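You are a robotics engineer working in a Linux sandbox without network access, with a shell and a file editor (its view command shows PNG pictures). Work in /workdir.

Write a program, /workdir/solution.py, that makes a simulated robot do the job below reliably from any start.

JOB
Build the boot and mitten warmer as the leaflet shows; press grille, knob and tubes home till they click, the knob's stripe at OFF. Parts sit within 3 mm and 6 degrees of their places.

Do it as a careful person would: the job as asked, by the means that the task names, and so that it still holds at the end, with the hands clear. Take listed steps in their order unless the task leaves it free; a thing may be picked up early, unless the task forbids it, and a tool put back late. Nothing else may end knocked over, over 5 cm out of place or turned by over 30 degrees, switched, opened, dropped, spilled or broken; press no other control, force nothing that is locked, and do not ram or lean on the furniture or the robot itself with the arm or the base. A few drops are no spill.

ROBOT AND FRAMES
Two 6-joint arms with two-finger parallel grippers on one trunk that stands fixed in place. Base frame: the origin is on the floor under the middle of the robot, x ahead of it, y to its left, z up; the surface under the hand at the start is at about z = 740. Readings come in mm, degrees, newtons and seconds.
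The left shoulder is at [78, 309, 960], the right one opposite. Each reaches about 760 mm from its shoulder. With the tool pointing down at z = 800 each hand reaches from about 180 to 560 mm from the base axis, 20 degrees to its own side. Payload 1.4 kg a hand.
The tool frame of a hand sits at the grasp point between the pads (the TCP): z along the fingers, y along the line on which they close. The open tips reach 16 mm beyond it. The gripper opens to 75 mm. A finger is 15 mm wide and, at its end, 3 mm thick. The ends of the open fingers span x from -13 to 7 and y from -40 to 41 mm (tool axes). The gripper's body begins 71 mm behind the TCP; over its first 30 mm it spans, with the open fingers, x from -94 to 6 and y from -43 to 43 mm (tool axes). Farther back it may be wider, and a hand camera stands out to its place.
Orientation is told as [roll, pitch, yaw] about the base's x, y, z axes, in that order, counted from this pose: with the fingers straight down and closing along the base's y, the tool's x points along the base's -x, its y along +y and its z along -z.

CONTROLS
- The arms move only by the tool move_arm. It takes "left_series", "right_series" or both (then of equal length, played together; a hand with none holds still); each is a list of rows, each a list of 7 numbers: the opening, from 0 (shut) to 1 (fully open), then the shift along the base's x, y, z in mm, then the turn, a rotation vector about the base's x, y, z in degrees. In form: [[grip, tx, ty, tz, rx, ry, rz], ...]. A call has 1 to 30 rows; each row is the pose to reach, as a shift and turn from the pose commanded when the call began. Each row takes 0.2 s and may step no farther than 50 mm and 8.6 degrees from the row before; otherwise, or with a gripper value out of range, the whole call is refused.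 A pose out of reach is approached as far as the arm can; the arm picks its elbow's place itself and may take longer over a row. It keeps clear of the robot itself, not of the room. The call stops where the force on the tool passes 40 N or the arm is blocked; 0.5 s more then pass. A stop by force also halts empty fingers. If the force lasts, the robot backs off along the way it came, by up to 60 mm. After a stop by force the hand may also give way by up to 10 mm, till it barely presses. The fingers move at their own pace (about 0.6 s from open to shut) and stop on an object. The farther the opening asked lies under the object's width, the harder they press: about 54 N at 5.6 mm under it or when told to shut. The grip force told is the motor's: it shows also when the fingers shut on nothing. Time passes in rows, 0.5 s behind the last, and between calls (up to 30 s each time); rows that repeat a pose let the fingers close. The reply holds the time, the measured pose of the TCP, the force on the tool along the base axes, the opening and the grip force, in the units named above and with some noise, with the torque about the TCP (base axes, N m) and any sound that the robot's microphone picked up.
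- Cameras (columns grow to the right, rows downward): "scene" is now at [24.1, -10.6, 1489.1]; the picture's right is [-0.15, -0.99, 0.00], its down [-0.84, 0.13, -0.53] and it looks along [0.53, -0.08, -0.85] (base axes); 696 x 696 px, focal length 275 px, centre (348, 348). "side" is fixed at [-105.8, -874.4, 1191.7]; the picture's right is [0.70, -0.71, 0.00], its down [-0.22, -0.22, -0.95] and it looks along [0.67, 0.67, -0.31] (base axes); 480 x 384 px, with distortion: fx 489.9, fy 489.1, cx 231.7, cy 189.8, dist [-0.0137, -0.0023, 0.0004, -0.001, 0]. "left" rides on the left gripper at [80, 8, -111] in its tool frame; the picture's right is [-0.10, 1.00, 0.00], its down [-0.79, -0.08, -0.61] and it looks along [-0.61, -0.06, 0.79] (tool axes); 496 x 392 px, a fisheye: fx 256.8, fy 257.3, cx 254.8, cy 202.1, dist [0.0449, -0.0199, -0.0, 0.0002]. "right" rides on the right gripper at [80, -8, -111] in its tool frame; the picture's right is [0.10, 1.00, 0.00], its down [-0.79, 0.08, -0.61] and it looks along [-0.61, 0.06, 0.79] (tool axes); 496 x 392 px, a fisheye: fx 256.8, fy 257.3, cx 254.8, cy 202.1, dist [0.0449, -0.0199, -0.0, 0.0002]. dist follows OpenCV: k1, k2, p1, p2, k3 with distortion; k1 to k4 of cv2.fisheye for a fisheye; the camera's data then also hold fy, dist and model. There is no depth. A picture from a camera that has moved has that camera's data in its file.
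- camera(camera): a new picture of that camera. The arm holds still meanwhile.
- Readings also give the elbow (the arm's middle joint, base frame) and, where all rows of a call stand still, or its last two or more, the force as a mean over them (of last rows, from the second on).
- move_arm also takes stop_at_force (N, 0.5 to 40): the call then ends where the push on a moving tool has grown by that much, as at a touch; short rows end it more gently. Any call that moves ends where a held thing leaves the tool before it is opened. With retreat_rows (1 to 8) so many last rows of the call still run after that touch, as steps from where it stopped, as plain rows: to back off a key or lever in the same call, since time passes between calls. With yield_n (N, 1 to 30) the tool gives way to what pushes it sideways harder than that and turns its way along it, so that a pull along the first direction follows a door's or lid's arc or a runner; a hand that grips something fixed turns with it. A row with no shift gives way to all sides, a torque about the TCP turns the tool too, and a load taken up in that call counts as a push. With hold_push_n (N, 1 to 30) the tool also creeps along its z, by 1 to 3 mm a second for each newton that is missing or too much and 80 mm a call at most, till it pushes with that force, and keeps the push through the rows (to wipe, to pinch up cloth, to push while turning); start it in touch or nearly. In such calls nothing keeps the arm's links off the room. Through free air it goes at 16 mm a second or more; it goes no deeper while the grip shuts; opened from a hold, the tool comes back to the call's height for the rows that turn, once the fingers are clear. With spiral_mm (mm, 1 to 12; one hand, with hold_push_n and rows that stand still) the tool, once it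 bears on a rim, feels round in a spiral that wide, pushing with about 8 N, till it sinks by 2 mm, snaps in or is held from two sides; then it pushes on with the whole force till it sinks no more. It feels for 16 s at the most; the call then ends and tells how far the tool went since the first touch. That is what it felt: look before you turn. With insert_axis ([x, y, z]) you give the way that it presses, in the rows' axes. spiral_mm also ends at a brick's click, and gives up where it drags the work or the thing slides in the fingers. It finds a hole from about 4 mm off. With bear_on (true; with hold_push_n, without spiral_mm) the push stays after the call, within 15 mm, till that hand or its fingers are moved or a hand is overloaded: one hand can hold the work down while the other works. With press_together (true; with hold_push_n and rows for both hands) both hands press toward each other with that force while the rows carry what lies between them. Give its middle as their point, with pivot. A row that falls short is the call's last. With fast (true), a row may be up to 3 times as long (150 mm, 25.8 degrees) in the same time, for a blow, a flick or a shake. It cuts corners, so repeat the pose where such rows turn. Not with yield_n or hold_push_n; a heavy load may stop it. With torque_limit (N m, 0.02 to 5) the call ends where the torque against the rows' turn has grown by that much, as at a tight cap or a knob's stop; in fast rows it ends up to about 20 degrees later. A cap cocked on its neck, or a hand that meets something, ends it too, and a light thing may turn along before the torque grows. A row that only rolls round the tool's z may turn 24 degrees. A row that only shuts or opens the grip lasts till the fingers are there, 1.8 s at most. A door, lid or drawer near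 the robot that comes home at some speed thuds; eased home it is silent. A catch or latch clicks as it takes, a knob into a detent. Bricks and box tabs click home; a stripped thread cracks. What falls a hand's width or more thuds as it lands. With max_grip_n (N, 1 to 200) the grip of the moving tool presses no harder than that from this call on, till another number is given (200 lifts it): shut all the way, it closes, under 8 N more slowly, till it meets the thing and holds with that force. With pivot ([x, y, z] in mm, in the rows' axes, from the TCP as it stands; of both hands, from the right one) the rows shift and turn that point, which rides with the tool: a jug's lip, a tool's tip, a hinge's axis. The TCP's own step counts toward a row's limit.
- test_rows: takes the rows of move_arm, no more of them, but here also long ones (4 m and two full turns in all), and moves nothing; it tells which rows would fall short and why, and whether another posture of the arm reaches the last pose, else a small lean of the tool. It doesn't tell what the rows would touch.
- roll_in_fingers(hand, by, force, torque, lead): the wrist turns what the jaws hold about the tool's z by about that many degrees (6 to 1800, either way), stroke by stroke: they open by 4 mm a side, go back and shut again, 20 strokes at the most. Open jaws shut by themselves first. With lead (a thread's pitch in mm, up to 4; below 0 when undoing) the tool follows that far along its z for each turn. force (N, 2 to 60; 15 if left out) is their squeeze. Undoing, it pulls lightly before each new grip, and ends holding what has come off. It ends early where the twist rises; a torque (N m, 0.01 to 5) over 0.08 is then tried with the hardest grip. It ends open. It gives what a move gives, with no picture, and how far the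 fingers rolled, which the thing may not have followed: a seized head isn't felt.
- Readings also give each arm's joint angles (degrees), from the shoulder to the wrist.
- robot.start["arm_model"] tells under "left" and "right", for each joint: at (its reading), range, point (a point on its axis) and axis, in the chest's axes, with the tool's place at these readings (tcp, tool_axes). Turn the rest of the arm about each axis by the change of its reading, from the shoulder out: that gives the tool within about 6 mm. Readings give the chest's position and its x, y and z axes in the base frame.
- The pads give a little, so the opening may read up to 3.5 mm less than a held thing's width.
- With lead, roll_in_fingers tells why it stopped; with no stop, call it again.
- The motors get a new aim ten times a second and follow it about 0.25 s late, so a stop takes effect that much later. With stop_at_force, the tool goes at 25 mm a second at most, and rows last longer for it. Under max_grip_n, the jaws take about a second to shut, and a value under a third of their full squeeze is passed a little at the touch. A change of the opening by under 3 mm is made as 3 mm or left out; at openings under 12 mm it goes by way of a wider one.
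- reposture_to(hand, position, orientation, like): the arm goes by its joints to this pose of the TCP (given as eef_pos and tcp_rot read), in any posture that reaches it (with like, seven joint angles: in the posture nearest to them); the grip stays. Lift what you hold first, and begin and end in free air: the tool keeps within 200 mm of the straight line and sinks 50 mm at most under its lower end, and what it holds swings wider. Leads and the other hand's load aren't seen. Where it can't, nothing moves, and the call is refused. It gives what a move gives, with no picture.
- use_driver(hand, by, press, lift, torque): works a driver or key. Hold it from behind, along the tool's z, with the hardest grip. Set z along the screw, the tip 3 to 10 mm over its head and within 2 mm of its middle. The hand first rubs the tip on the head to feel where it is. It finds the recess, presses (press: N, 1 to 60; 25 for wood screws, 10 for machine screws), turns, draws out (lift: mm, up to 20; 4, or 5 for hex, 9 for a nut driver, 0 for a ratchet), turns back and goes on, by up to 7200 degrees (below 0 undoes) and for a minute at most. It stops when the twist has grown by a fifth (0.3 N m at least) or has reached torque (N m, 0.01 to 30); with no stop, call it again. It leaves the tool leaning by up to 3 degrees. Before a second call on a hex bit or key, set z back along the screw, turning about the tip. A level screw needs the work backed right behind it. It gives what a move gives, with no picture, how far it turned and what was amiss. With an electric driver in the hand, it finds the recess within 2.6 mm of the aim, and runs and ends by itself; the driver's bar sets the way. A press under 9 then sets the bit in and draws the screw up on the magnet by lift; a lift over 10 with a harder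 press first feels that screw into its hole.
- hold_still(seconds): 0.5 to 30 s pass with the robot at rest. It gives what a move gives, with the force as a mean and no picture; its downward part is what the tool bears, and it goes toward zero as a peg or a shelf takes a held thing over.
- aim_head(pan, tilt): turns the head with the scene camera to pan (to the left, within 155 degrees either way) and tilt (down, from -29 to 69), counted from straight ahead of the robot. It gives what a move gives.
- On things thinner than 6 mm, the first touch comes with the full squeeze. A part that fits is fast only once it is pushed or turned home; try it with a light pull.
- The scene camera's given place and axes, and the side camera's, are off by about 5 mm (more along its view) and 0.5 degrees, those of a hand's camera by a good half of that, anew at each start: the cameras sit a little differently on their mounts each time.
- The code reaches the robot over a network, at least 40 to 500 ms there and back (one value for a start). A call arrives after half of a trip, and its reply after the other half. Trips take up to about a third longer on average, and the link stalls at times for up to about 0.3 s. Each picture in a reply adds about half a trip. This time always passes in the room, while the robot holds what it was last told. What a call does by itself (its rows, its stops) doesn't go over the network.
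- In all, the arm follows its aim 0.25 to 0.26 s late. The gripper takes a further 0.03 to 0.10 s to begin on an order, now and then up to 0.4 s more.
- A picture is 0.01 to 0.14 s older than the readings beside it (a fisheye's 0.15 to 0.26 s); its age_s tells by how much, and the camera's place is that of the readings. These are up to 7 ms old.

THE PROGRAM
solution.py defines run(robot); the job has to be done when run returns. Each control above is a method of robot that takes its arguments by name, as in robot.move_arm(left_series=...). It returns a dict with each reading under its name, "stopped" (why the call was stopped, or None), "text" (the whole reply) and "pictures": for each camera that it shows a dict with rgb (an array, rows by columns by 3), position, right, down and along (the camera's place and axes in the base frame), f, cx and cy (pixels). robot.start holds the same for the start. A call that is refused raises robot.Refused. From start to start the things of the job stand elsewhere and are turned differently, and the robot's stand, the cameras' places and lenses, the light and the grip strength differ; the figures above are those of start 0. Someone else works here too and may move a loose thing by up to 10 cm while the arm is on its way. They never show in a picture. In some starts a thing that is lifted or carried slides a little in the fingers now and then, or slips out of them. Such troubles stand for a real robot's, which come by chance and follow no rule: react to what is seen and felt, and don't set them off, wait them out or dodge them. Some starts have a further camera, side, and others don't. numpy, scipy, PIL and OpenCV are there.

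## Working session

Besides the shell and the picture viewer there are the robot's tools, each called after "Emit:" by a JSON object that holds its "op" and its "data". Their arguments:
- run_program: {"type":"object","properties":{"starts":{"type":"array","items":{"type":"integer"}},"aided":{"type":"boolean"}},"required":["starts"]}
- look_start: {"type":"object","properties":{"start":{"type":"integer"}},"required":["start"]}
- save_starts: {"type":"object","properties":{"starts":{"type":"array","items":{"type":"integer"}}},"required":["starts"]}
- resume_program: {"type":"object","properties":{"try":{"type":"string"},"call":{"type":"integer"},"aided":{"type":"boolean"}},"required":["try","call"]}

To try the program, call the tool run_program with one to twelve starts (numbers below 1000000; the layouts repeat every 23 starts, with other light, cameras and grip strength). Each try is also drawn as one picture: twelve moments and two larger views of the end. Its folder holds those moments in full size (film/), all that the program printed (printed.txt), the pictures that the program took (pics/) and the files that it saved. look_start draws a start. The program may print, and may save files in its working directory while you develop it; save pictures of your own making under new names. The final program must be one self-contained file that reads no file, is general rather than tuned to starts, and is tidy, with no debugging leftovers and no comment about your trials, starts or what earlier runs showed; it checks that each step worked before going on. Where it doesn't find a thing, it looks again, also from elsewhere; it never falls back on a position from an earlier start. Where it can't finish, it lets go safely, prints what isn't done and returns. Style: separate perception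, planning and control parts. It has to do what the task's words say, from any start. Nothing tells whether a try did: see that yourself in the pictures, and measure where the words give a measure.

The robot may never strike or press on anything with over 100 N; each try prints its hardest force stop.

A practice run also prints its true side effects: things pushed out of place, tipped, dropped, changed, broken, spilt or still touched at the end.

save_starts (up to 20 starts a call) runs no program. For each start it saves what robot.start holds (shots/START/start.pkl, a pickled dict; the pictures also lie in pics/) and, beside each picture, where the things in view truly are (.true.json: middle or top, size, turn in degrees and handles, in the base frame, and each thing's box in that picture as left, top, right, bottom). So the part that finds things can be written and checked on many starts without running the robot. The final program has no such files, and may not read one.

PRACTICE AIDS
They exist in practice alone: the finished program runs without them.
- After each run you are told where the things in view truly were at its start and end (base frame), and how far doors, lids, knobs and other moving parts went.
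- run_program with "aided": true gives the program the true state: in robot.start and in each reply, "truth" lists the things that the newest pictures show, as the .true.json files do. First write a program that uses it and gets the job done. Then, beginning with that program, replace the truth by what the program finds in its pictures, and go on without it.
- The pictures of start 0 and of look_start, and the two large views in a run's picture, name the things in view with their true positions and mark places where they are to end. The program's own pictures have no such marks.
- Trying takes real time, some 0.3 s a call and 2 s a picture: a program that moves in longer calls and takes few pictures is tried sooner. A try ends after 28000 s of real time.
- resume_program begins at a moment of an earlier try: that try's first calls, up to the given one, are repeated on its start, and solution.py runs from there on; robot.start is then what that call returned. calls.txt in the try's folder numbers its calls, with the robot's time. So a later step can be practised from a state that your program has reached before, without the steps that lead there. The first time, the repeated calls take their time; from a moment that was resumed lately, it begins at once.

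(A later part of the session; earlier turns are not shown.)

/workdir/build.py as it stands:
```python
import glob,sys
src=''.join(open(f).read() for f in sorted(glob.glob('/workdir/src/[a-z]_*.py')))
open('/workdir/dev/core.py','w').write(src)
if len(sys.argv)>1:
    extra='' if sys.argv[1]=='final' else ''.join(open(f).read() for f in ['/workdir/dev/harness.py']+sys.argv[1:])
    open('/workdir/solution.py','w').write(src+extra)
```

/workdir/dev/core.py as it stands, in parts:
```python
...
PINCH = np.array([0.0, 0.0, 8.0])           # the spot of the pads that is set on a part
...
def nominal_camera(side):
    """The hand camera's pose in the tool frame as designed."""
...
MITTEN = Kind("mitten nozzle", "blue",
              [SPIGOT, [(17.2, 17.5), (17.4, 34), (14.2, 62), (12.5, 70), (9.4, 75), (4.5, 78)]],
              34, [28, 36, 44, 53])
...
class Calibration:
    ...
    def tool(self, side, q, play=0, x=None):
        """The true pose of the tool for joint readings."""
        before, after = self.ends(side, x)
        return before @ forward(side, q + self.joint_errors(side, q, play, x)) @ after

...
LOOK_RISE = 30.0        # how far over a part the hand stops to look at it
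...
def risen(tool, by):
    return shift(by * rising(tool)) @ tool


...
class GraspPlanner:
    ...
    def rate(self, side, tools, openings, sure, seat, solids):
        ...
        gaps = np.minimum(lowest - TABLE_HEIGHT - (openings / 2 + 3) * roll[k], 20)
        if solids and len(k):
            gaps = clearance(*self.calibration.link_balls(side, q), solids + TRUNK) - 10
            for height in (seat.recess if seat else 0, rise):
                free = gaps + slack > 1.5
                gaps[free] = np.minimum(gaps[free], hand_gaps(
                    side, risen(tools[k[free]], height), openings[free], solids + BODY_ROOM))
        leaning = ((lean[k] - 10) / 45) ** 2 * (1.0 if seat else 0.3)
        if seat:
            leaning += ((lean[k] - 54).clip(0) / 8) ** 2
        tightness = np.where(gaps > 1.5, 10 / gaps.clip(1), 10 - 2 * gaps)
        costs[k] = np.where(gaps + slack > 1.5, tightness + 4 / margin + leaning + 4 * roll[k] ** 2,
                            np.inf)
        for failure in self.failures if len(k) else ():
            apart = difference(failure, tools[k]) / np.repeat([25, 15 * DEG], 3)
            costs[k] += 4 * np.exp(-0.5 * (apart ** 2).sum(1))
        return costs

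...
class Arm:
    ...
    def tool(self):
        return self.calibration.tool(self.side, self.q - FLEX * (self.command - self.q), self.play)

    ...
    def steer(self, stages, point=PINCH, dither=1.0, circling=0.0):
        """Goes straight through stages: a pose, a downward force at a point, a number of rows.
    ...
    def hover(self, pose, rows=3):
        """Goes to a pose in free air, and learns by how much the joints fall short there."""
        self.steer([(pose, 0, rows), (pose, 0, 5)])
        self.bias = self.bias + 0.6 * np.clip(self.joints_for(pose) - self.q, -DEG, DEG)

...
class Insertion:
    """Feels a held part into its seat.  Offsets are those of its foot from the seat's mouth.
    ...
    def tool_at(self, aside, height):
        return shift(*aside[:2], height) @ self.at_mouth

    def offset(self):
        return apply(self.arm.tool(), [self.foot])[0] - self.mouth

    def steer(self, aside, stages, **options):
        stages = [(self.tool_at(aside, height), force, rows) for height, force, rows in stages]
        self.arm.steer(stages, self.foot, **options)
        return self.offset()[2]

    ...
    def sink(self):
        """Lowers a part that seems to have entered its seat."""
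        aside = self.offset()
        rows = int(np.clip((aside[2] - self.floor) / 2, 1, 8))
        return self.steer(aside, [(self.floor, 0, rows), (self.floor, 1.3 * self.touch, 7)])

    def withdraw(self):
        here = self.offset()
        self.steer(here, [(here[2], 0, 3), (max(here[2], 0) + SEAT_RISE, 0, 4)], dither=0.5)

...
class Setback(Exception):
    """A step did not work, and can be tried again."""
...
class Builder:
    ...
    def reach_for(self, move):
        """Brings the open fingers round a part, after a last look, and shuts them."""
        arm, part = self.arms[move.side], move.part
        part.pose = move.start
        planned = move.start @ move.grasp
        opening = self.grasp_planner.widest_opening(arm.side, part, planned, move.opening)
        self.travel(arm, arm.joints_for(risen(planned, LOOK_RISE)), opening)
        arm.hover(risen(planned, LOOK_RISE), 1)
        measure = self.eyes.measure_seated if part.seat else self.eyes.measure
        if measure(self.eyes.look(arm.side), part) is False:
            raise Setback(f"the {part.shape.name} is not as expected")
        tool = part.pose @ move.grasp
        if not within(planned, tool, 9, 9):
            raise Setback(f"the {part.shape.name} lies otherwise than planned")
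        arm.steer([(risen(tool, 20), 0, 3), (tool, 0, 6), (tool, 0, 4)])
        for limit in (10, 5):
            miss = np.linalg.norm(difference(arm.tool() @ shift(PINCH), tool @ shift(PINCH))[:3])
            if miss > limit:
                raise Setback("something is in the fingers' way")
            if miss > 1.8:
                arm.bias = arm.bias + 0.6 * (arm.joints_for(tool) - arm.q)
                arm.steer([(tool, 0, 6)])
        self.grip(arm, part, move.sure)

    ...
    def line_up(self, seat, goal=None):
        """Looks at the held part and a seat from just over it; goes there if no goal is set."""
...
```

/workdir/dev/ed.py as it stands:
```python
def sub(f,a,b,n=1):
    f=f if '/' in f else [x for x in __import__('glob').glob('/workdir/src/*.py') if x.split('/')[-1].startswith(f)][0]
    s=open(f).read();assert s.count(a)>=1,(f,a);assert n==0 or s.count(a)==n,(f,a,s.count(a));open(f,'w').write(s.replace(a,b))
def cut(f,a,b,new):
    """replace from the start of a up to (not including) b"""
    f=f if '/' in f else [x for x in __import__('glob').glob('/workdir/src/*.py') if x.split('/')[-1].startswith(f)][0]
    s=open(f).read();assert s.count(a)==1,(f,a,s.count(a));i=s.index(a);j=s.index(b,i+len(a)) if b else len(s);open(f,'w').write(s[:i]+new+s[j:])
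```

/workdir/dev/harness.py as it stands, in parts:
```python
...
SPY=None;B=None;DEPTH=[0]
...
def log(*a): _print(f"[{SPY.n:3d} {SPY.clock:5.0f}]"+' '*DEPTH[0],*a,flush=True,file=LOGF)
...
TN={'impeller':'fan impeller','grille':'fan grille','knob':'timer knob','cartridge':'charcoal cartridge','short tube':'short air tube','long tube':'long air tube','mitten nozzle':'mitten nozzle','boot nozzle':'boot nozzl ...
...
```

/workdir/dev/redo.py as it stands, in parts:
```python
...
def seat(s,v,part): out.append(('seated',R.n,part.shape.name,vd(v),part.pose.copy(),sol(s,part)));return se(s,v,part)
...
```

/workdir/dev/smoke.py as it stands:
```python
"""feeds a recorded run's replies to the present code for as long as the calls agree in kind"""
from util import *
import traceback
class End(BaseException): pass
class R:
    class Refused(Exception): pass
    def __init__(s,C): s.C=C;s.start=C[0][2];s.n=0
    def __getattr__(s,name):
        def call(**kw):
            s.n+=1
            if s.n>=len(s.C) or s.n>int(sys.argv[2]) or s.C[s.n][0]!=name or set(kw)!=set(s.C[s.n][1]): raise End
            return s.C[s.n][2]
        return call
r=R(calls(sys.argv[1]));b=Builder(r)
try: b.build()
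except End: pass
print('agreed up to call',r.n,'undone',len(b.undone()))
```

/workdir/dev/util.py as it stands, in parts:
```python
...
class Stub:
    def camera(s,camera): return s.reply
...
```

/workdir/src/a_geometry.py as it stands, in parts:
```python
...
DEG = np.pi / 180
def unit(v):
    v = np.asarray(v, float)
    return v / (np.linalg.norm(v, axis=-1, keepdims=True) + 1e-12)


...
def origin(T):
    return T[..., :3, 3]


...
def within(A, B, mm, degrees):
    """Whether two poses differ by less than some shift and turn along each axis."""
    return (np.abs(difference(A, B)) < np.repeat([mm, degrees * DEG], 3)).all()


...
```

View /workdir/runs/030_start7/film/09_705s.png

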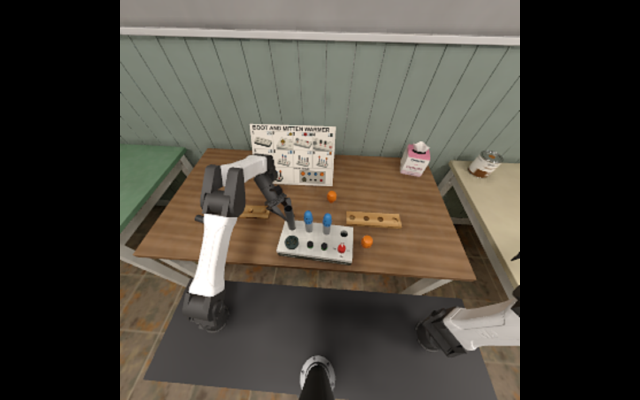

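```bash
cd /workdir; sed -n 1,276p src/e_vision.py
```

```text
# ======================================================================================
# Perception: what one picture shows
# ======================================================================================

EDGE_BIAS = 0.4         # pixels by which blur may seem to grow or shrink a whole outline
TABLE_RGB = np.array([125.0, 97.0, 71.0])
COLOURS = {     # ranges of log lightness, log red/green and log blue/green, balanced on the table
    "white": [((5.0, 9), (-0.13, 0.12), (-0.13, 0.18))],
    "grey": [((4.47, 5.4), (-0.12, 0.11), (-0.12, 0.18))],
    "dark": [((0, 4.5), (-0.25, 0.12), (-0.15, 0.18)), ((0, 3.85), (-1, 0.3), (-1, 0.2)),
             ((0, 4.9), (-2, -0.1), (-2, -0.12))],
    "teal": [((0, 4.7), (-0.35, -0.045), (-0.2, 0.1))],
    "blue": [((0, 9), (-3, -0.22), (0.16, 3))],
    "red": [((0, 9), (0.45, 4), (-0.5, 0.2))],
    "orange": [((0, 9), (0.36, 0.9), (-4, -0.55))],
    "yellow": [((0, 9), (0.0, 0.34), (-4, -0.62))],
    "pine": [((4.72, 9), (0.1, 0.32), (-0.6, -0.3))],
    "table": [((4.1, 5.0), (0.13, 0.34), (-0.4, -0.15))],
}
COLOURS["drab"] = COLOURS["grey"] + COLOURS["dark"] + COLOURS["teal"]
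SHADES = {"grey": "drab", "dark": "drab", "teal": "drab"}       # what their edges may look like


class View:
    """A picture with the pose of its camera; `hidden` marks where it shows nothing of use."""

    def __init__(self, picture, pose):
        self.pose = pose
        self.rgb = cv2.GaussianBlur(np.float32(picture["rgb"]), (0, 0), 0.6)
        self.focal = np.array([picture["f"], picture.get("fy", picture["f"])], float)
        self.centre = np.array([picture["cx"], picture["cy"]], float)
        self.fisheye = picture["dist"] if picture.get("model") == "fisheye" else None
        self.hidden = np.ones(self.rgb.shape[:2], np.float32)
        self.hidden[3:-3, 3:-3] = 0
        if self.fisheye is not None:
            rows, columns = np.indices(self.hidden.shape)
            self.hidden[np.hypot(columns - self.centre[0], rows - self.centre[1]) > 268] = 1
        if self.fisheye is None:
            self.centre -= 0.5
        self.tones, self.warmth, self.likenesses = None, None, {}
        self.rims = np.zeros_like(self.hidden)          # marks the edges of the base's top
        self.shows_base = False

    @property
    def eye(self):
        return origin(self.pose)

    def pixels(self, points):
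        local = (points - self.eye) @ self.pose[:3, :3]
        if self.fisheye is None:
            return self.centre + self.focal * local[..., :2] / np.maximum(local[..., 2:], 1)
        off_axis = np.hypot(local[..., 0], local[..., 1]) + 1e-9
        angle = np.minimum(np.arctan2(off_axis, local[..., 2]), 1.5)
        bent = angle * np.polyval([*self.fisheye[::-1], 1], angle ** 2)
        return self.centre + self.focal * local[..., :2] * (bent / off_axis)[..., None]

    def sample(self, image, pixels):
        flat = np.float32(np.clip(pixels, -9, 2000)).reshape(-1, 2)
        padded = np.resize(flat, (len(flat) // 1000 + 1, 1000, 2))
        values = cv2.remap(image, padded, None, cv2.INTER_LINEAR, borderMode=cv2.BORDER_REPLICATE)
        return values.reshape(-1, *image.shape[2:])[:len(flat)].reshape(
            pixels.shape[:-1] + image.shape[2:])

    def pixel_size(self, point):
        """How many mm a pixel spans at a point."""
        return np.linalg.norm(point - self.eye) / self.focal[0]

    def cover(self, image, points, grown=2):
        """Marks the hull of some points in an image; with a growth under 0, clears it."""
        hull = cv2.convexHull(np.int32(np.round(np.clip(self.pixels(points), -3000, 3000))))
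        cv2.fillConvexPoly(image, hull, int(grown >= 0))
        cv2.polylines(image, [hull], True, 1, 2 * abs(grown) + 1)

    def mark_rims(self, points, directions):
        ends = np.int32(np.round(self.pixels(points[:, None] + directions[:, None] * [[-2.5], [2.5]])))
        cv2.polylines(self.rims, list(ends), False, 1, 3)

    def hide_balls(self, centres, radii):
        ahead = (centres - self.eye) @ self.pose[:3, 2]
        for pixel, depth, radius in zip(self.pixels(centres), ahead, radii):
            if depth > radius:
                size = int(self.focal[0] * radius / depth) + 2
                cv2.circle(self.hidden, tuple(int(v) for v in pixel), size, 1, -1)

    def table_colour(self, solids):
        """The colour of the bare table, or None if too little of it is in view."""
        points = np.stack(grid(np.arange(300, 720, 12), np.arange(-480, 480, 12), TABLE_HEIGHT), -1)
        colours = self.sample(self.rgb, self.pixels(points[self.sees(points, solids, 10)]))
        red, green, blue = colours.T
        colours = colours[(red > 1.1 * green) & (green > 1.1 * blue)]
        return np.median(colours, 0) if len(colours) > 150 else None

    def balance(self, table_colour):
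        balanced = self.rgb * np.float32(TABLE_RGB / table_colour)
        self.warmth = balanced[..., 0] - balanced[..., 2]
        logs = np.log(balanced + 12)
        self.tones = (logs.mean(-1), logs[..., 0] - logs[..., 1], logs[..., 2] - logs[..., 1])

    def likeness(self, colour):
        """An image of how well, from 0 to 1, each pixel matches a colour."""
        if colour not in self.likenesses:
            matches = [np.min([np.minimum(tone - low, high - tone) / blur for tone, (low, high), blur
                               in zip(self.tones, ranges, (0.25, 0.08, 0.08))], 0)
                       for ranges in COLOURS[colour]]
            self.likenesses[colour] = np.float32(np.clip(0.5 + np.max(matches, 0), 0, 1))
        return self.likenesses[colour]

    def trace(self, shape, pose, solids):
        """The points of a shape's contours that are in view, their pixels, their outward
        normals in the picture, and their share of all."""
        points, directions = shape.contours(pose, self.eye)
        seen = self.sees(points, solids) & (self.sample(self.rims, self.pixels(points)) < 0.5)
        points, pixels = points[seen], self.pixels(points[seen])
        normals = unit(self.pixels(points + 0.1 * directions[seen]) - pixels)[:, ::-1] * [-1, 1]
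        return points, pixels, normals, seen.mean()

    def sees(self, points, solids=(), margin=2.0):
        seen = self.sample(self.hidden, self.pixels(points)) < 0.01
        for solid in solids:
            outside = solid.distance(points) > margin
            seen &= ~np.where(outside, solid.hides(self.eye, points, margin),
                              solid.hides(self.eye, points, -1.5))
        return seen


def filled(corners):
    """Corner points together with points on all the lines between them."""
    corners = np.array(corners, float)
    return np.linspace(corners[:, None], corners[None, :], 6).reshape(-1, 3)


class Fingers:
    """The fingers at some opening, as the camera on their hand sees them."""

    BACK_EDGE = np.array([(-13, 0.0, 8), (-45, 1.75, -30)])         # y counts out from the pad
    OUTER_EDGE = np.array([(5.6, 3.3, 13), (5.9, 7.5, -11.7), (6.3, 19.7, -42)])
    CORNERS = [(6, 0.3, 15.5), (-7, 0, 15.5), (-13, 0, 8), (-50, 2, -36), (-94, 4, -58),
               (6, 4, -68), (6, 2.5, 15.5), (6, 22, -47), (6, 23, -68), (-94, 23, -68)]

    def __init__(self, opening):
        self.opening = opening

    def placed(self, points, sign):
        return (np.array(points, float) + [0, self.opening / 2, 0]) * [1, sign, 1]

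    def contours(self, pose, eye):
        points, directions = [], []
        for sign, (edge, sense) in itertools.product((-1, 1), ((self.BACK_EDGE, 1),
                                                               (self.OUTER_EDGE, -1))):
            line = apply(pose, self.placed(edge, sign))
            for a, b in zip(line, line[1:]):
                points.append(np.linspace(a, b, 22)[1:-1])
                directions.append(np.tile(sense * sign * unit(b - a), (20, 1)))
        return np.concatenate(points), np.concatenate(directions)

    def hide(self, view, tool):
        hulls = [self.placed(self.CORNERS, -1), self.placed(self.CORNERS, 1),
                 np.stack(grid([-94, 6], [-45, 45], [-78, -64]), -1),
                 np.stack(grid([-75, -8], [-36, 36], [-190, -78]), -1)]
        for hull in hulls:
            view.cover(view.hidden, apply(tool, filled(hull)))


def find_edges(view, pixels, normals, reach, inside):
    """The offsets along their normals of edges near some pixels, and which of them are clear.

    `inside` names the colour within the outline, or is the step in colour that leads into it.
    """
    steps = np.arange(-reach - 1.5, reach + 1.6, 0.5)
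    probes = pixels[:, None] + steps[:, None] * normals[:, None]
    colours = view.sample(view.rgb, probes)
    slopes = colours[:, :-2] - colours[:, 2:]
    steps, probes = steps[1:-1], probes[:, 1:-1]
    appeal = np.exp(-0.5 * (steps / reach) ** 2)
    if isinstance(inside, str):
        slopes = np.linalg.norm(slopes, axis=-1)
        inner, outer = (view.sample(view.likeness(inside), probes + way * normals[:, None])
                        for way in (-2, 2))
        appeal = appeal * (0.15 + inner) * (1.25 - outer) * (1 - view.sample(view.rims, probes))
    else:
        slopes = slopes @ unit(inside)
    peaks = np.zeros(slopes.shape, bool)
    peaks[:, 2:-2] = slopes[:, 2:-2] >= np.maximum(slopes[:, 1:-3], slopes[:, 3:-1])
    scores = slopes * appeal * (peaks & (slopes > 6))
    best = scores.argmax(1).clip(2)
    before, peak, after = (slopes[np.arange(len(best)), best + k] for k in (-2, 0, 2))
    offsets = steps[best] + np.clip((before - after) / (2 * (before - 2 * peak + after) - 1e-6), -1, 1)
    free = view.sample(view.hidden, pixels + offsets[:, None] * normals) < 0.01
    return offsets, (scores.max(1, initial=0) > 0.5) & free


@dataclass
class Fit:
    pose: np.ndarray
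    covariance: np.ndarray
    support: float          # the share of the visible outline that lies on an edge
    visible: float          # the share of the outline that is in view


def fit_pose(views, shape, start, prior, solids=(), reaches=(6, 4, 2, 2), contrast=None,
             expected=None):
    """Fits a shape's outline to the edges in some views.

    `prior` is the covariance of its pose about the expected one, by default about the start.
    """
    pose, expected = start, start if expected is None else expected
    trust = np.diag(np.full(7, EDGE_BIAS ** -2))
    trust[:6, :6] = np.linalg.inv(prior + variances(1e-3, 1e-4))
    for reach in reaches:
        slopes, offsets, shown, visible = [], [], 0, 0
        for view in views:
            points, pixels, normals, share = view.trace(shape, pose, solids)
            shown, visible = shown + len(points), visible + share / len(views)
            offset, clear = find_edges(view, pixels, normals, reach,
                                       SHADES.get(shape.colour, shape.colour) if contrast is None
                                       else contrast)
            moved = view.pixels(points[:, None] + 0.1 * np.eye(3)) - pixels[:, None]
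            slope = (moved * normals[:, None]).sum(-1) / 0.1
            turning = np.cross(points - origin(pose), slope)
            slopes.append(np.c_[slope, turning, np.ones(len(slope))][clear])
            offsets.append(offset[clear])
        slopes, offsets = np.concatenate(slopes), np.concatenate(offsets)
        step, pull = np.zeros(7), trust[:, :6] @ difference(pose, expected)
        for scale in reach * np.array([1, 0.5, 0.3, 0.2, 0.2]):
            weights = 1 / (1 + ((offsets - slopes @ step) / scale) ** 2) / 0.7 ** 2
            information = slopes.T @ (weights[:, None] * slopes) + trust
            step = np.linalg.solve(information, slopes.T @ (weights * offsets) + pull)
        pose = displaced(pose, step[:6])
    support = (np.abs(offsets - slopes @ step) < 0.9).sum() / max(shown, 1)
    return Fit(pose, np.linalg.inv(information)[:6, :6], support, visible)


def edge_scores(view, shape, pose, changes, solids):
    """How well a shape's contours lie on edges after each of many small changes to its pose."""
    points, _, normals, _ = view.trace(shape, pose, solids)
    pixels = view.pixels(apply(displaced(pose, changes) @ inverse(pose), points[::2]))
    inner, outer = pixels - 1.7 * normals[::2], pixels + 1.7 * normals[::2]
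    a, b = view.sample(view.rgb, inner), view.sample(view.rgb, outer)
    steps = np.minimum(np.linalg.norm(a - b, axis=-1) / (0.1 * (a + b).mean(-1) + 16), 1)
    like = view.likeness(SHADES.get(shape.colour, shape.colour))
    steps *= 0.7 + 0.3 * (view.sample(like, inner) - view.sample(like, outer))
    return (steps * (1 - view.sample(np.maximum(view.hidden, view.rims), pixels))).sum(1)


def fit_widely(views, shape, start, prior, solids=()):
    """Like `fit_pose`, from the most promising of many poses that the prior allows."""
    random = np.random.default_rng(0)
    values, vectors = np.linalg.eigh(prior)
    scale = (vectors * np.sqrt(values.clip(0))).T
    draws, starts = np.zeros((1, 6)), [start]
    for scatter, count in ((1.2, 2400), (0.3, 1200), (0.1, 600)):
        draws = np.resize(draws, (count, 6)) + scatter * random.normal(size=(count, 6))
        scores = sum(edge_scores(view, shape, start, draws @ scale, solids) for view in views)
        draws = draws[np.argsort(-scores)[:count // 30]]
        starts += list(displaced(start, draws[:2] @ scale))
    fits = [fit_pose(views, shape, pose, prior, solids, (3, 2, 2), expected=start) for pose in starts]
    trust = np.linalg.inv(prior + variances(0.5, 0.5))

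    def merit(fit):
        change = difference(start, fit.pose)
        return fit.support - 0.008 * change @ trust @ change

    return max(fits, key=merit)


def fit_near_or_far(view, shape, pose, near, far, solids=()):
    """Fits within a tight prior, unless a wide one allows a clearly better fit."""
    fit = fit_pose([view], shape, pose, near, solids, (5, 3, 2, 2))
    if fit.support < 0.75:
        wide = fit_widely([view], shape, pose, far, solids)
        if wide.support > fit.support + 0.15:
            return wide
    return fit
```

```bash
cd /workdir; cp -r src dev/src_030; cd dev; cat > e1.py <<'E'
from ed import *
sub('g','''        if seat:
            leaning += ((lean[k] - 54).clip(0) / 8) ** 2
''','''        if seat:
            leaning += ((lean[k] - 54).clip(0) / 8) ** 2
        if seat and seat.on:        # seen from straight above, a nozzle hides its tube
            sight = tools[k, 2, :3] @ unit(origin(nominal_camera(side)) - PINCH)
            leaning += 3 * np.exp(-(np.arccos(sight.clip(-1, 1)) / (22 * DEG)) ** 2)
''')
sub('i','''        arm.hover(risen(planned, LOOK_RISE), 1)
        measure =''','''        arm.hover(risen(planned, LOOK_RISE), 1)
        if not within(arm.tool(), risen(planned, LOOK_RISE), 10, 5):
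            raise Setback(f"the hand does not get to the {part.shape.name}")
        measure =''')
E
python e1.py; cat > k5.py <<'E'
_seek=Insertion.seek
RND=np.random.default_rng(int(time.time()*1000)%100000)
def peck(s,aside,tag):
    s.arm.hover(s.tool_at(aside, s.HOVER))
    h1=s.steer(aside,[(-4.5,0,6),(-4.5,0,5)]);o1=s.offset();n1=len(s.arm.sounds)
    h2=s.sink();o2=s.offset();n2=len(s.arm.sounds)
    r=SPY.camera(camera=s.arm.side);part=B.hold.part
    c=[t for t in SPY.seen if t['name']==TN[part.shape.name]]
    t=min(c,key=lambda t:np.linalg.norm(np.array(t['centre'])-origin(s.goal))) if c else None
    log('PECK',tag,part.shape.name[:4],'aim',np.array(aside[:2]),'dip',o1,'sink',o2,'true h',t and round(t['centre'][2]-(886 if part.shape is MITTEN else 927)-17,1),'tilt',t and t['tilt'],'sounds',n1,n2)
    return h2
_fit=Builder.fit
def fit(self,seat):
    if seat.on and not getattr(seat,'probed',0):
        seat.probed=1;goal=None
        for k in range(3):
            ins=self.line_up(seat,goal);goal=ins.goal
            a=RND.uniform(0,2*np.pi);r=RND.uniform(1.5,4.5)
            peck(ins,r*np.array([np.cos(a),np.sin(a),0]),f'probe {r:.1f}');ins.withdraw()
            if ins.arm.sounds: log('PECK sounds after withdraw',[x[0] for x in ins.arm.sounds])
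    return _fit(self,seat)
Builder.fit=fit
def seek(s,aside):
    if s.touch: return _seek(s,aside)
    return peck(s,aside,'real')<-6.5
Insertion.seek=seek
E
cd ..; grep -n "def within" -A8 src/a_geometry.py; python build.py dev/k5.py; cd dev; python smoke.py 030_start7 3 2>&1 | tail -3
```

```text
101:def within(A, B, mm, degrees):
102-    """Whether two poses differ by less than some shift and turn along each axis."""
103-    return (np.abs(difference(A, B)) < np.repeat([mm, degrees * DEG], 3)).all()
104-
105-
106-def displaced(T, d):
107-    """Pose T shifted and turned about its own origin, in the outer axes."""
108-    out = twist(d) @ T
109-    out[..., :3, 3] = origin(T) + np.asarray(d)[..., :3]
agreed up to call 4 undone 13
```

Emit:
{"op": "run_program", "data": {"starts": [10,14,15,17,19,22], "aided": true}}

```text
start 10: the program ran to its end; ended at 917 s after 501 calls; force stops 0; side effects: none; picture: runs/031_start10/film.png
truly, at the start (base frame, mm): blower base middle [492.0, 24.0, 773.0], turned -95.0 degrees; fan impeller middle [306.0, 185.0, 753.0], turned -75.0 degrees; charcoal cartridge middle [278.0, -106.0, 760.0], turned 21.0 degrees; charcoal cartridge middle [651.0, -178.0, 760.0], turned 119.0 degrees; boot nozzle middle [411.0, -456.0, 774.0], turned 74.0 degrees; mitten nozzle middle [403.0, -206.0, 779.0], turned 88.0 degrees; mitten nozzle middle [318.0, -34.0, 779.0], turned -140.0 degrees; boot nozzle middle [391.0, -380.0, 774.0], turned -125.0 degrees; long air tube middle [419.0, 558.0, 756.0], turned -144.0 degrees; short air tube middle [558.0, 347.0, 756.0], turned 99.0 degrees; short air tube middle [422.0, 282.0, 764.0], turned -62.0 degrees; long air tube middle [410.0, 384.0, 764.0], turned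 -107.0 degrees; fan grille middle [380.0, 457.0, 750.0], turned 70.0 degrees; timer knob middle [337.0, -266.0, 749.0], turned 98.0 degrees; tube board middle [474.0, 369.0, 753.0], turned -86.0 degrees; nozzle rack middle [500.0, -320.0, 749.0], turned -90.0 degrees
truly, at the end (base frame, mm): blower base middle [492.0, 24.0, 773.0], turned -95.0 degrees; fan impeller middle [466.0, 122.0, 788.0], turned 114.0 degrees; charcoal cartridge middle [455.0, -10.0, 795.0], turned -134.0 degrees; charcoal cartridge middle [459.0, 46.0, 795.0], turned -157.0 degrees; boot nozzle middle [539.0, 131.0, 927.0], turned 121.0 degrees; mitten nozzle middle [527.0, -16.0, 886.0], turned 82.0 degrees; mitten nozzle middle [533.0, 57.0, 886.0], turned -160.0 degrees; boot nozzle middle [520.0, -90.0, 927.0], turned -115.0 degrees; long air tube middle [521.0, -90.0, 843.0], turned 109.0 degrees; short air tube middle [527.0, -16.0, 820.0], turned 53.0 degrees; short air tube middle [533.0, 57.0, 820.0], turned 137.0 degrees; long air tube middle [539.0, 131.0, 843.0], turned -15.0 degrees; fan grille middle [466.0, 121.0, 799.0], turned -174.0 degrees; timer knob middle [449.0, -78.0, 805.0], turned -95.0 degrees; tube board middle [474.0, 369.0, 753.0], turned -86.0 degrees
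[501 917s] UNDONE [] real 1189s cpu 54s pics 114

start 14: the program ran to its end; ended at 1086 s after 568 calls; force stops 0; side effects: none; picture: runs/031_start14/film.png
truly, at the start (base frame, mm): blower base middle [571.0, 48.0, 773.0], turned -90.0 degrees; fan impeller middle [438.0, 192.0, 753.0], turned -47.0 degrees; charcoal cartridge middle [411.0, -88.0, 760.0], turned 42.0 degrees; charcoal cartridge middle [502.0, -209.0, 760.0], turned 144.0 degrees; boot nozzle middle [630.0, -445.0, 774.0], turned 133.0 degrees; mitten nozzle middle [503.0, -412.0, 779.0], turned 150.0 degrees; mitten nozzle middle [704.0, -67.0, 779.0], turned -90.0 degrees; boot nozzle middle [471.0, -273.0, 774.0], turned -96.0 degrees; long air tube middle [690.0, 483.0, 765.0], turned -38.0 degrees; short air tube middle [473.0, 403.0, 756.0], turned -169.0 degrees; short air tube middle [503.0, 347.0, 756.0], turned 127.0 degrees; long air tube middle [495.0, 471.0, 756.0], turned 16.0 degrees; fan grille middle [393.0, 461.0, 750.0], turned 14.0 degrees; timer knob middle [677.0, -149.0, 749.0], turned -50.0 degrees; nozzle rack middle [600.0, -270.0, 749.0], turned -90.0 degrees
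truly, at the end (base frame, mm): blower base middle [571.0, 48.0, 773.0], turned -90.0 degrees; fan impeller middle [538.0, 143.0, 788.0], turned -61.0 degrees; charcoal cartridge middle [537.0, 68.0, 795.0], turned 19.0 degrees; charcoal cartridge middle [536.0, 12.0, 795.0], turned -66.0 degrees; boot nozzle middle [609.0, 159.0, 927.0], turned -159.0 degrees; mitten nozzle middle [609.0, 85.0, 886.0], turned -178.0 degrees; mitten nozzle middle [609.0, 11.0, 886.0], turned -119.0 degrees; boot nozzle middle [609.0, -63.0, 927.0], turned -50.0 degrees; long air tube middle [609.0, -63.0, 843.0], turned 63.0 degrees; short air tube middle [609.0, 11.0, 820.0], turned 112.0 degrees; short air tube middle [609.0, 85.0, 820.0], turned 60.0 degrees; long air tube middle [609.0, 159.0, 843.0], turned 9.0 degrees; fan grille middle [537.0, 143.0, 799.0], turned 171.0 degrees; timer knob middle [537.0, -57.0, 805.0], turned -91.0 degrees
[568 1086s] UNDONE [] real 1400s cpu 66s pics 127

start 15: the program ran to its end; ended at 1097 s after 571 calls; force stops 0; side effects: none; picture: runs/031_start15/film.png
truly, at the start (base frame, mm): blower base middle [486.0, 43.0, 773.0], turned 89.0 degrees; fan impeller middle [337.0, 252.0, 753.0], turned -7.0 degrees; charcoal cartridge middle [408.0, -442.0, 760.0], turned -139.0 degrees; charcoal cartridge middle [621.0, -144.0, 760.0], turned 8.0 degrees; boot nozzle middle [535.0, -454.0, 774.0], turned 37.0 degrees; mitten nozzle middle [355.0, 127.0, 779.0], turned 141.0 degrees; mitten nozzle middle [425.0, -169.0, 779.0], turned 37.0 degrees; boot nozzle middle [443.0, -271.0, 774.0], turned -134.0 degrees; long air tube middle [583.0, 518.0, 756.0], turned 58.0 degrees; short air tube middle [639.0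, 303.0, 756.0], turned 167.0 degrees; short air tube middle [576.0, 252.0, 768.0], turned 156.0 degrees; long air tube middle [617.0, 426.0, 762.0], turned -147.0 degrees; fan grille middle [441.0, 470.0, 750.0], turned -150.0 degrees; timer knob middle [445.0, -370.0, 749.0], turned 36.0 degrees; nozzle rack middle [550.0, -270.0, 749.0], turned -90.0 degrees; tube board middle [550.0, 370.0, 753.0], turned -90.0 degrees
truly, at the end (base frame, mm): blower base middle [486.0, 43.0, 773.0], turned 89.0 degrees; fan impeller middle [519.0, -52.0, 788.0], turned 67.0 degrees; charcoal cartridge middle [519.0, 23.0, 795.0], turned -125.0 degrees; charcoal cartridge middle [520.0, 78.0, 795.0], turned 67.0 degrees; boot nozzle middle [449.0, 154.0, 927.0], turned 73.0 degrees; mitten nozzle middle [448.0, 80.0, 886.0], turned -167.0 degrees; mitten nozzle middle [448.0, 6.0, 886.0], turned 103.0 degrees; boot nozzle middle [447.0, -68.0, 927.0], turned -165.0 degrees; long air tube middle [449.0, 154.0, 843.0], turned 14.0 degrees; short air tube middle [448.0, 80.0, 820.0], turned 45.0 degrees; short air tube middle [447.0, 6.0, 820.0], turned 137.0 degrees; long air tube middle [446.0, -68.0, 843.0], turned 127.0 degrees; fan grille middle [519.0, -53.0, 799.0], turned 180.0 degrees; timer knob middle [521.0, 147.0, 805.0], turned 88.0 degrees
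[571 1097s] UNDONE [] real 1421s cpu 80s pics 129

start 17: the program ran to its end; ended at 980 s after 602 calls; force stops 0; side effects: md head long1 is still touched; picture: runs/031_start17/film.png
truly, at the start (base frame, mm): blower base middle [557.0, 111.0, 773.0], turned -101.0 degrees; fan impeller middle [394.0, 283.0, 753.0], turned -105.0 degrees; charcoal cartridge middle [382.0, 70.0, 760.0], turned -137.0 degrees; charcoal cartridge middle [415.0, 187.0, 760.0], turned 165.0 degrees; boot nozzle middle [417.0, -262.0, 774.0], turned -165.0 degrees; mitten nozzle middle [369.0, -28.0, 779.0], turned -158.0 degrees; mitten nozzle middle [393.0, -188.0, 779.0], turned -98.0 degrees; boot nozzle middle [627.0, -255.0, 774.0], turned -27.0 degrees; long air tube middle [656.0, 506.0, 756.0], turned -51.0 degrees; short air tube middle [490.0, 393.0, 763.0], turned -116.0 degrees; short air tube middle [639.0, 336.0, 756.0], turned 69.0 degrees; long air tube middle [416.0, 429.0, 756.0], turned 110.0 degrees; fan grille middle [380.0, 492.0, 750.0], turned 127.0 degrees; timer knob middle [471.0, -352.0, 749.0], turned -69.0 degrees; tube board middle [550.0, 420.0, 753.0], turned -90.0 degrees; nozzle rack middle [550.0, -220.0, 749.0], turned -90.0 degrees
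truly, at the end (base frame, mm): blower base middle [557.0, 111.0, 773.0], turned -101.0 degrees; fan impeller middle [541.0, 211.0, 788.0], turned 84.0 degrees; charcoal cartridge middle [517.0, 82.0, 795.0], turned -117.0 degrees; charcoal cartridge middle [527.0, 137.0, 795.0], turned 7.0 degrees; boot nozzle middle [574.0, -5.0, 927.0], turned -71.0 degrees; mitten nozzle middle [602.0, 140.0, 886.0], turned -83.0 degrees; mitten nozzle middle [588.0, 67.0, 886.0], turned -19.0 degrees; boot nozzle middle [588.0, 297.0, 1019.0], turned 85.0 degrees; long air tube middle [615.0, 213.0, 843.0], turned -32.0 degrees; short air tube middle [588.0, 68.0, 820.0], turned 4.0 degrees; short air tube middle [601.0, 140.0, 820.0], turned 7.0 degrees; long air tube middle [574.0, -5.0, 843.0], turned -12.0 degrees; fan grille middle [541.0, 210.0, 799.0], turned -71.0 degrees; timer knob middle [504.0, 14.0, 805.0], turned -103.0 degrees; tube board middle [550.0, 420.0, 753.0], turned -90.0 degrees; leaflet middle [794.0, 51.0, 873.0], turned -87.0 degrees
[505 897s] Setback: the long tube has come loose.
[510 906s] Setback: stopped in row 21 (left hand): the arm was blocked; the commanded pose is now the measured one.
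[515 910s] Setback: a pose is out of reach.
[520 914s] Setback: a pose is out of reach.
[525 918s] Setback: a pose is out of reach.
[530 922s] Setback: a pose is out of reach.
[535 927s] Setback: a pose is out of reach.
[540 930s] Setback: a pose is out of reach.
[545 935s] Setback: a pose is out of reach.
[550 938s] Setback: a pose is out of reach.
[555 942s] Setback: a pose is out of reach.
[560 947s] Setback: a pose is out of reach.
[565 950s] Setback: a pose is out of reach.
[570 954s] Setback: a pose is out of reach.
[575 958s] Setback: a pose is out of reach.
[580 962s] Setback: a pose is out of reach.
[585 966s] Setback: a pose is out of reach.
[590 970s] Setback: a pose is out of reach.
[595 974s] Setback: a pose is out of reach.
[602 980s] UNDONE ['long tube', 'boot nozzle'] real 1351s cpu 59s pics 135

start 19: the program ran to its end; ended at 1017 s after 524 calls; force stops 0; side effects: none; picture: runs/031_start19/film.png
truly, at the start (base frame, mm): blower base middle [456.0, -41.0, 773.0], turned -89.0 degrees; fan impeller middle [471.0, 180.0, 753.0], turned -6.0 degrees; charcoal cartridge middle [327.0, -325.0, 760.0], turned -111.0 degrees; charcoal cartridge middle [346.0, -212.0, 760.0], turned -110.0 degrees; boot nozzle middle [392.0, -296.0, 774.0], turned -91.0 degrees; mitten nozzle middle [294.0, -46.0, 779.0], turned -115.0 degrees; mitten nozzle middle [574.0, -182.0, 779.0], turned 71.0 degrees; boot nozzle middle [336.0, -577.0, 774.0], turned -171.0 degrees; long air tube middle [680.0, 497.0, 756.0], turned 52.0 degrees; short air tube middle [393.0, 246.0, 756.0], turned 152.0 degrees; short air tube middle [641.0, 217.0, 762.0], turned -105.0 degrees; long air tube middle [654.0, 284.0, 763.0], turned -81.0 degrees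; fan grille middle [417.0, 390.0, 750.0], turned -87.0 degrees; timer knob middle [412.0, -361.0, 749.0], turned 106.0 degrees; nozzle rack middle [500.0, -370.0, 749.0], turned -90.0 degrees; tube board middle [579.0, 290.0, 753.0], turned -97.0 degrees
truly, at the end (base frame, mm): blower base middle [456.0, -41.0, 773.0], turned -89.0 degrees; fan impeller middle [421.0, 53.0, 788.0], turned -26.0 degrees; charcoal cartridge middle [422.0, -77.0, 795.0], turned -80.0 degrees; charcoal cartridge middle [422.0, -22.0, 795.0], turned -4.0 degrees; boot nozzle middle [495.0, -152.0, 927.0], turned -22.0 degrees; mitten nozzle middle [494.0, -78.0, 886.0], turned 162.0 degrees; mitten nozzle middle [493.0, -4.0, 886.0], turned 70.0 degrees; boot nozzle middle [492.0, 70.0, 927.0], turned -51.0 degrees; long air tube middle [492.0, 70.0, 843.0], turned 61.0 degrees; short air tube middle [494.0, -78.0, 820.0], turned 114.0 degrees; short air tube middle [493.0, -4.0, 820.0], turned -4.0 degrees; long air tube middle [495.0, -152.0, 843.0], turned -174.0 degrees; fan grille middle [421.0, 53.0, 799.0], turned -117.0 degrees; timer knob middle [423.0, -147.0, 805.0], turned -90.0 degrees; nozzle rack middle [500.0, -370.0, 749.0], turned -90.0 degrees
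[49 96s] Setback: the grille is not as expected.
[517 1001s] Setback: the knob is not at OFF.
[524 1017s] UNDONE [] real 1295s cpu 70s pics 122

start 22: the program ran to its end; ended at 1181 s after 627 calls; force stops 0; side effects: none; picture: runs/031_start22/film.png
truly, at the start (base frame, mm): blower base middle [442.0, 68.0, 773.0], turned -20.0 degrees; fan impeller middle [297.0, 317.0, 753.0], turned 179.0 degrees; charcoal cartridge middle [267.0, -143.0, 760.0], turned 87.0 degrees; charcoal cartridge middle [544.0, -392.0, 760.0], turned -95.0 degrees; boot nozzle middle [537.0, -286.0, 774.0], turned -174.0 degrees; mitten nozzle middle [332.0, -326.0, 779.0], turned 100.0 degrees; mitten nozzle middle [362.0, -480.0, 779.0], turned -151.0 degrees; boot nozzle middle [306.0, -226.0, 774.0], turned 24.0 degrees; long air tube middle [526.0, 495.0, 756.0], turned 58.0 degrees; short air tube middle [344.0, 274.0, 756.0], turned 18.0 degrees; short air tube middle [555.0, 277.0, 763.0], turned -132.0 degrees; long air tube middle [564.0, 433.0, 763.0], turned -114.0 degrees; fan grille middle [286.0, 441.0, 750.0], turned -28.0 degrees; timer knob middle [475.0, -88.0, 749.0], turned -88.0 degrees; tube board middle [496.0, 336.0, 753.0], turned -88.0 degrees; nozzle rack middle [450.0, -270.0, 749.0], turned -90.0 degrees
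truly, at the end (base frame, mm): blower base middle [442.0, 68.0, 773.0], turned -21.0 degrees; fan impeller middle [341.0, 70.0, 788.0], turned 63.0 degrees; charcoal cartridge middle [411.0, 44.0, 795.0], turned -61.0 degrees; charcoal cartridge middle [463.0, 24.0, 795.0], turned -48.0 degrees; boot nozzle middle [560.0, 64.0, 927.0], turned 151.0 degrees; mitten nozzle middle [491.0, 90.0, 886.0], turned 117.0 degrees; mitten nozzle middle [421.0, 117.0, 886.0], turned -43.0 degrees; boot nozzle middle [352.0, 143.0, 927.0], turned 26.0 degrees; long air tube middle [559.0, 65.0, 843.0], turned 123.0 degrees; short air tube middle [421.0, 117.0, 820.0], turned -5.0 degrees; short air tube middle [490.0, 91.0, 820.0], turned 140.0 degrees; long air tube middle [352.0, 143.0, 843.0], turned -8.0 degrees; fan grille middle [341.0, 70.0, 799.0], turned -94.0 degrees; timer knob middle [529.0, 0.0, 805.0], turned -20.0 degrees; nozzle rack middle [450.0, -270.0, 749.0], turned -90.0 degrees; tube board middle [496.0, 336.0, 753.0], turned -88.0 degrees
[510 933s] Setback: the long tube has come loose.
[531 966s] Setback: the long tube is not in its place.
[627 1181s] UNDONE [] real 1531s cpu 91s pics 144
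```

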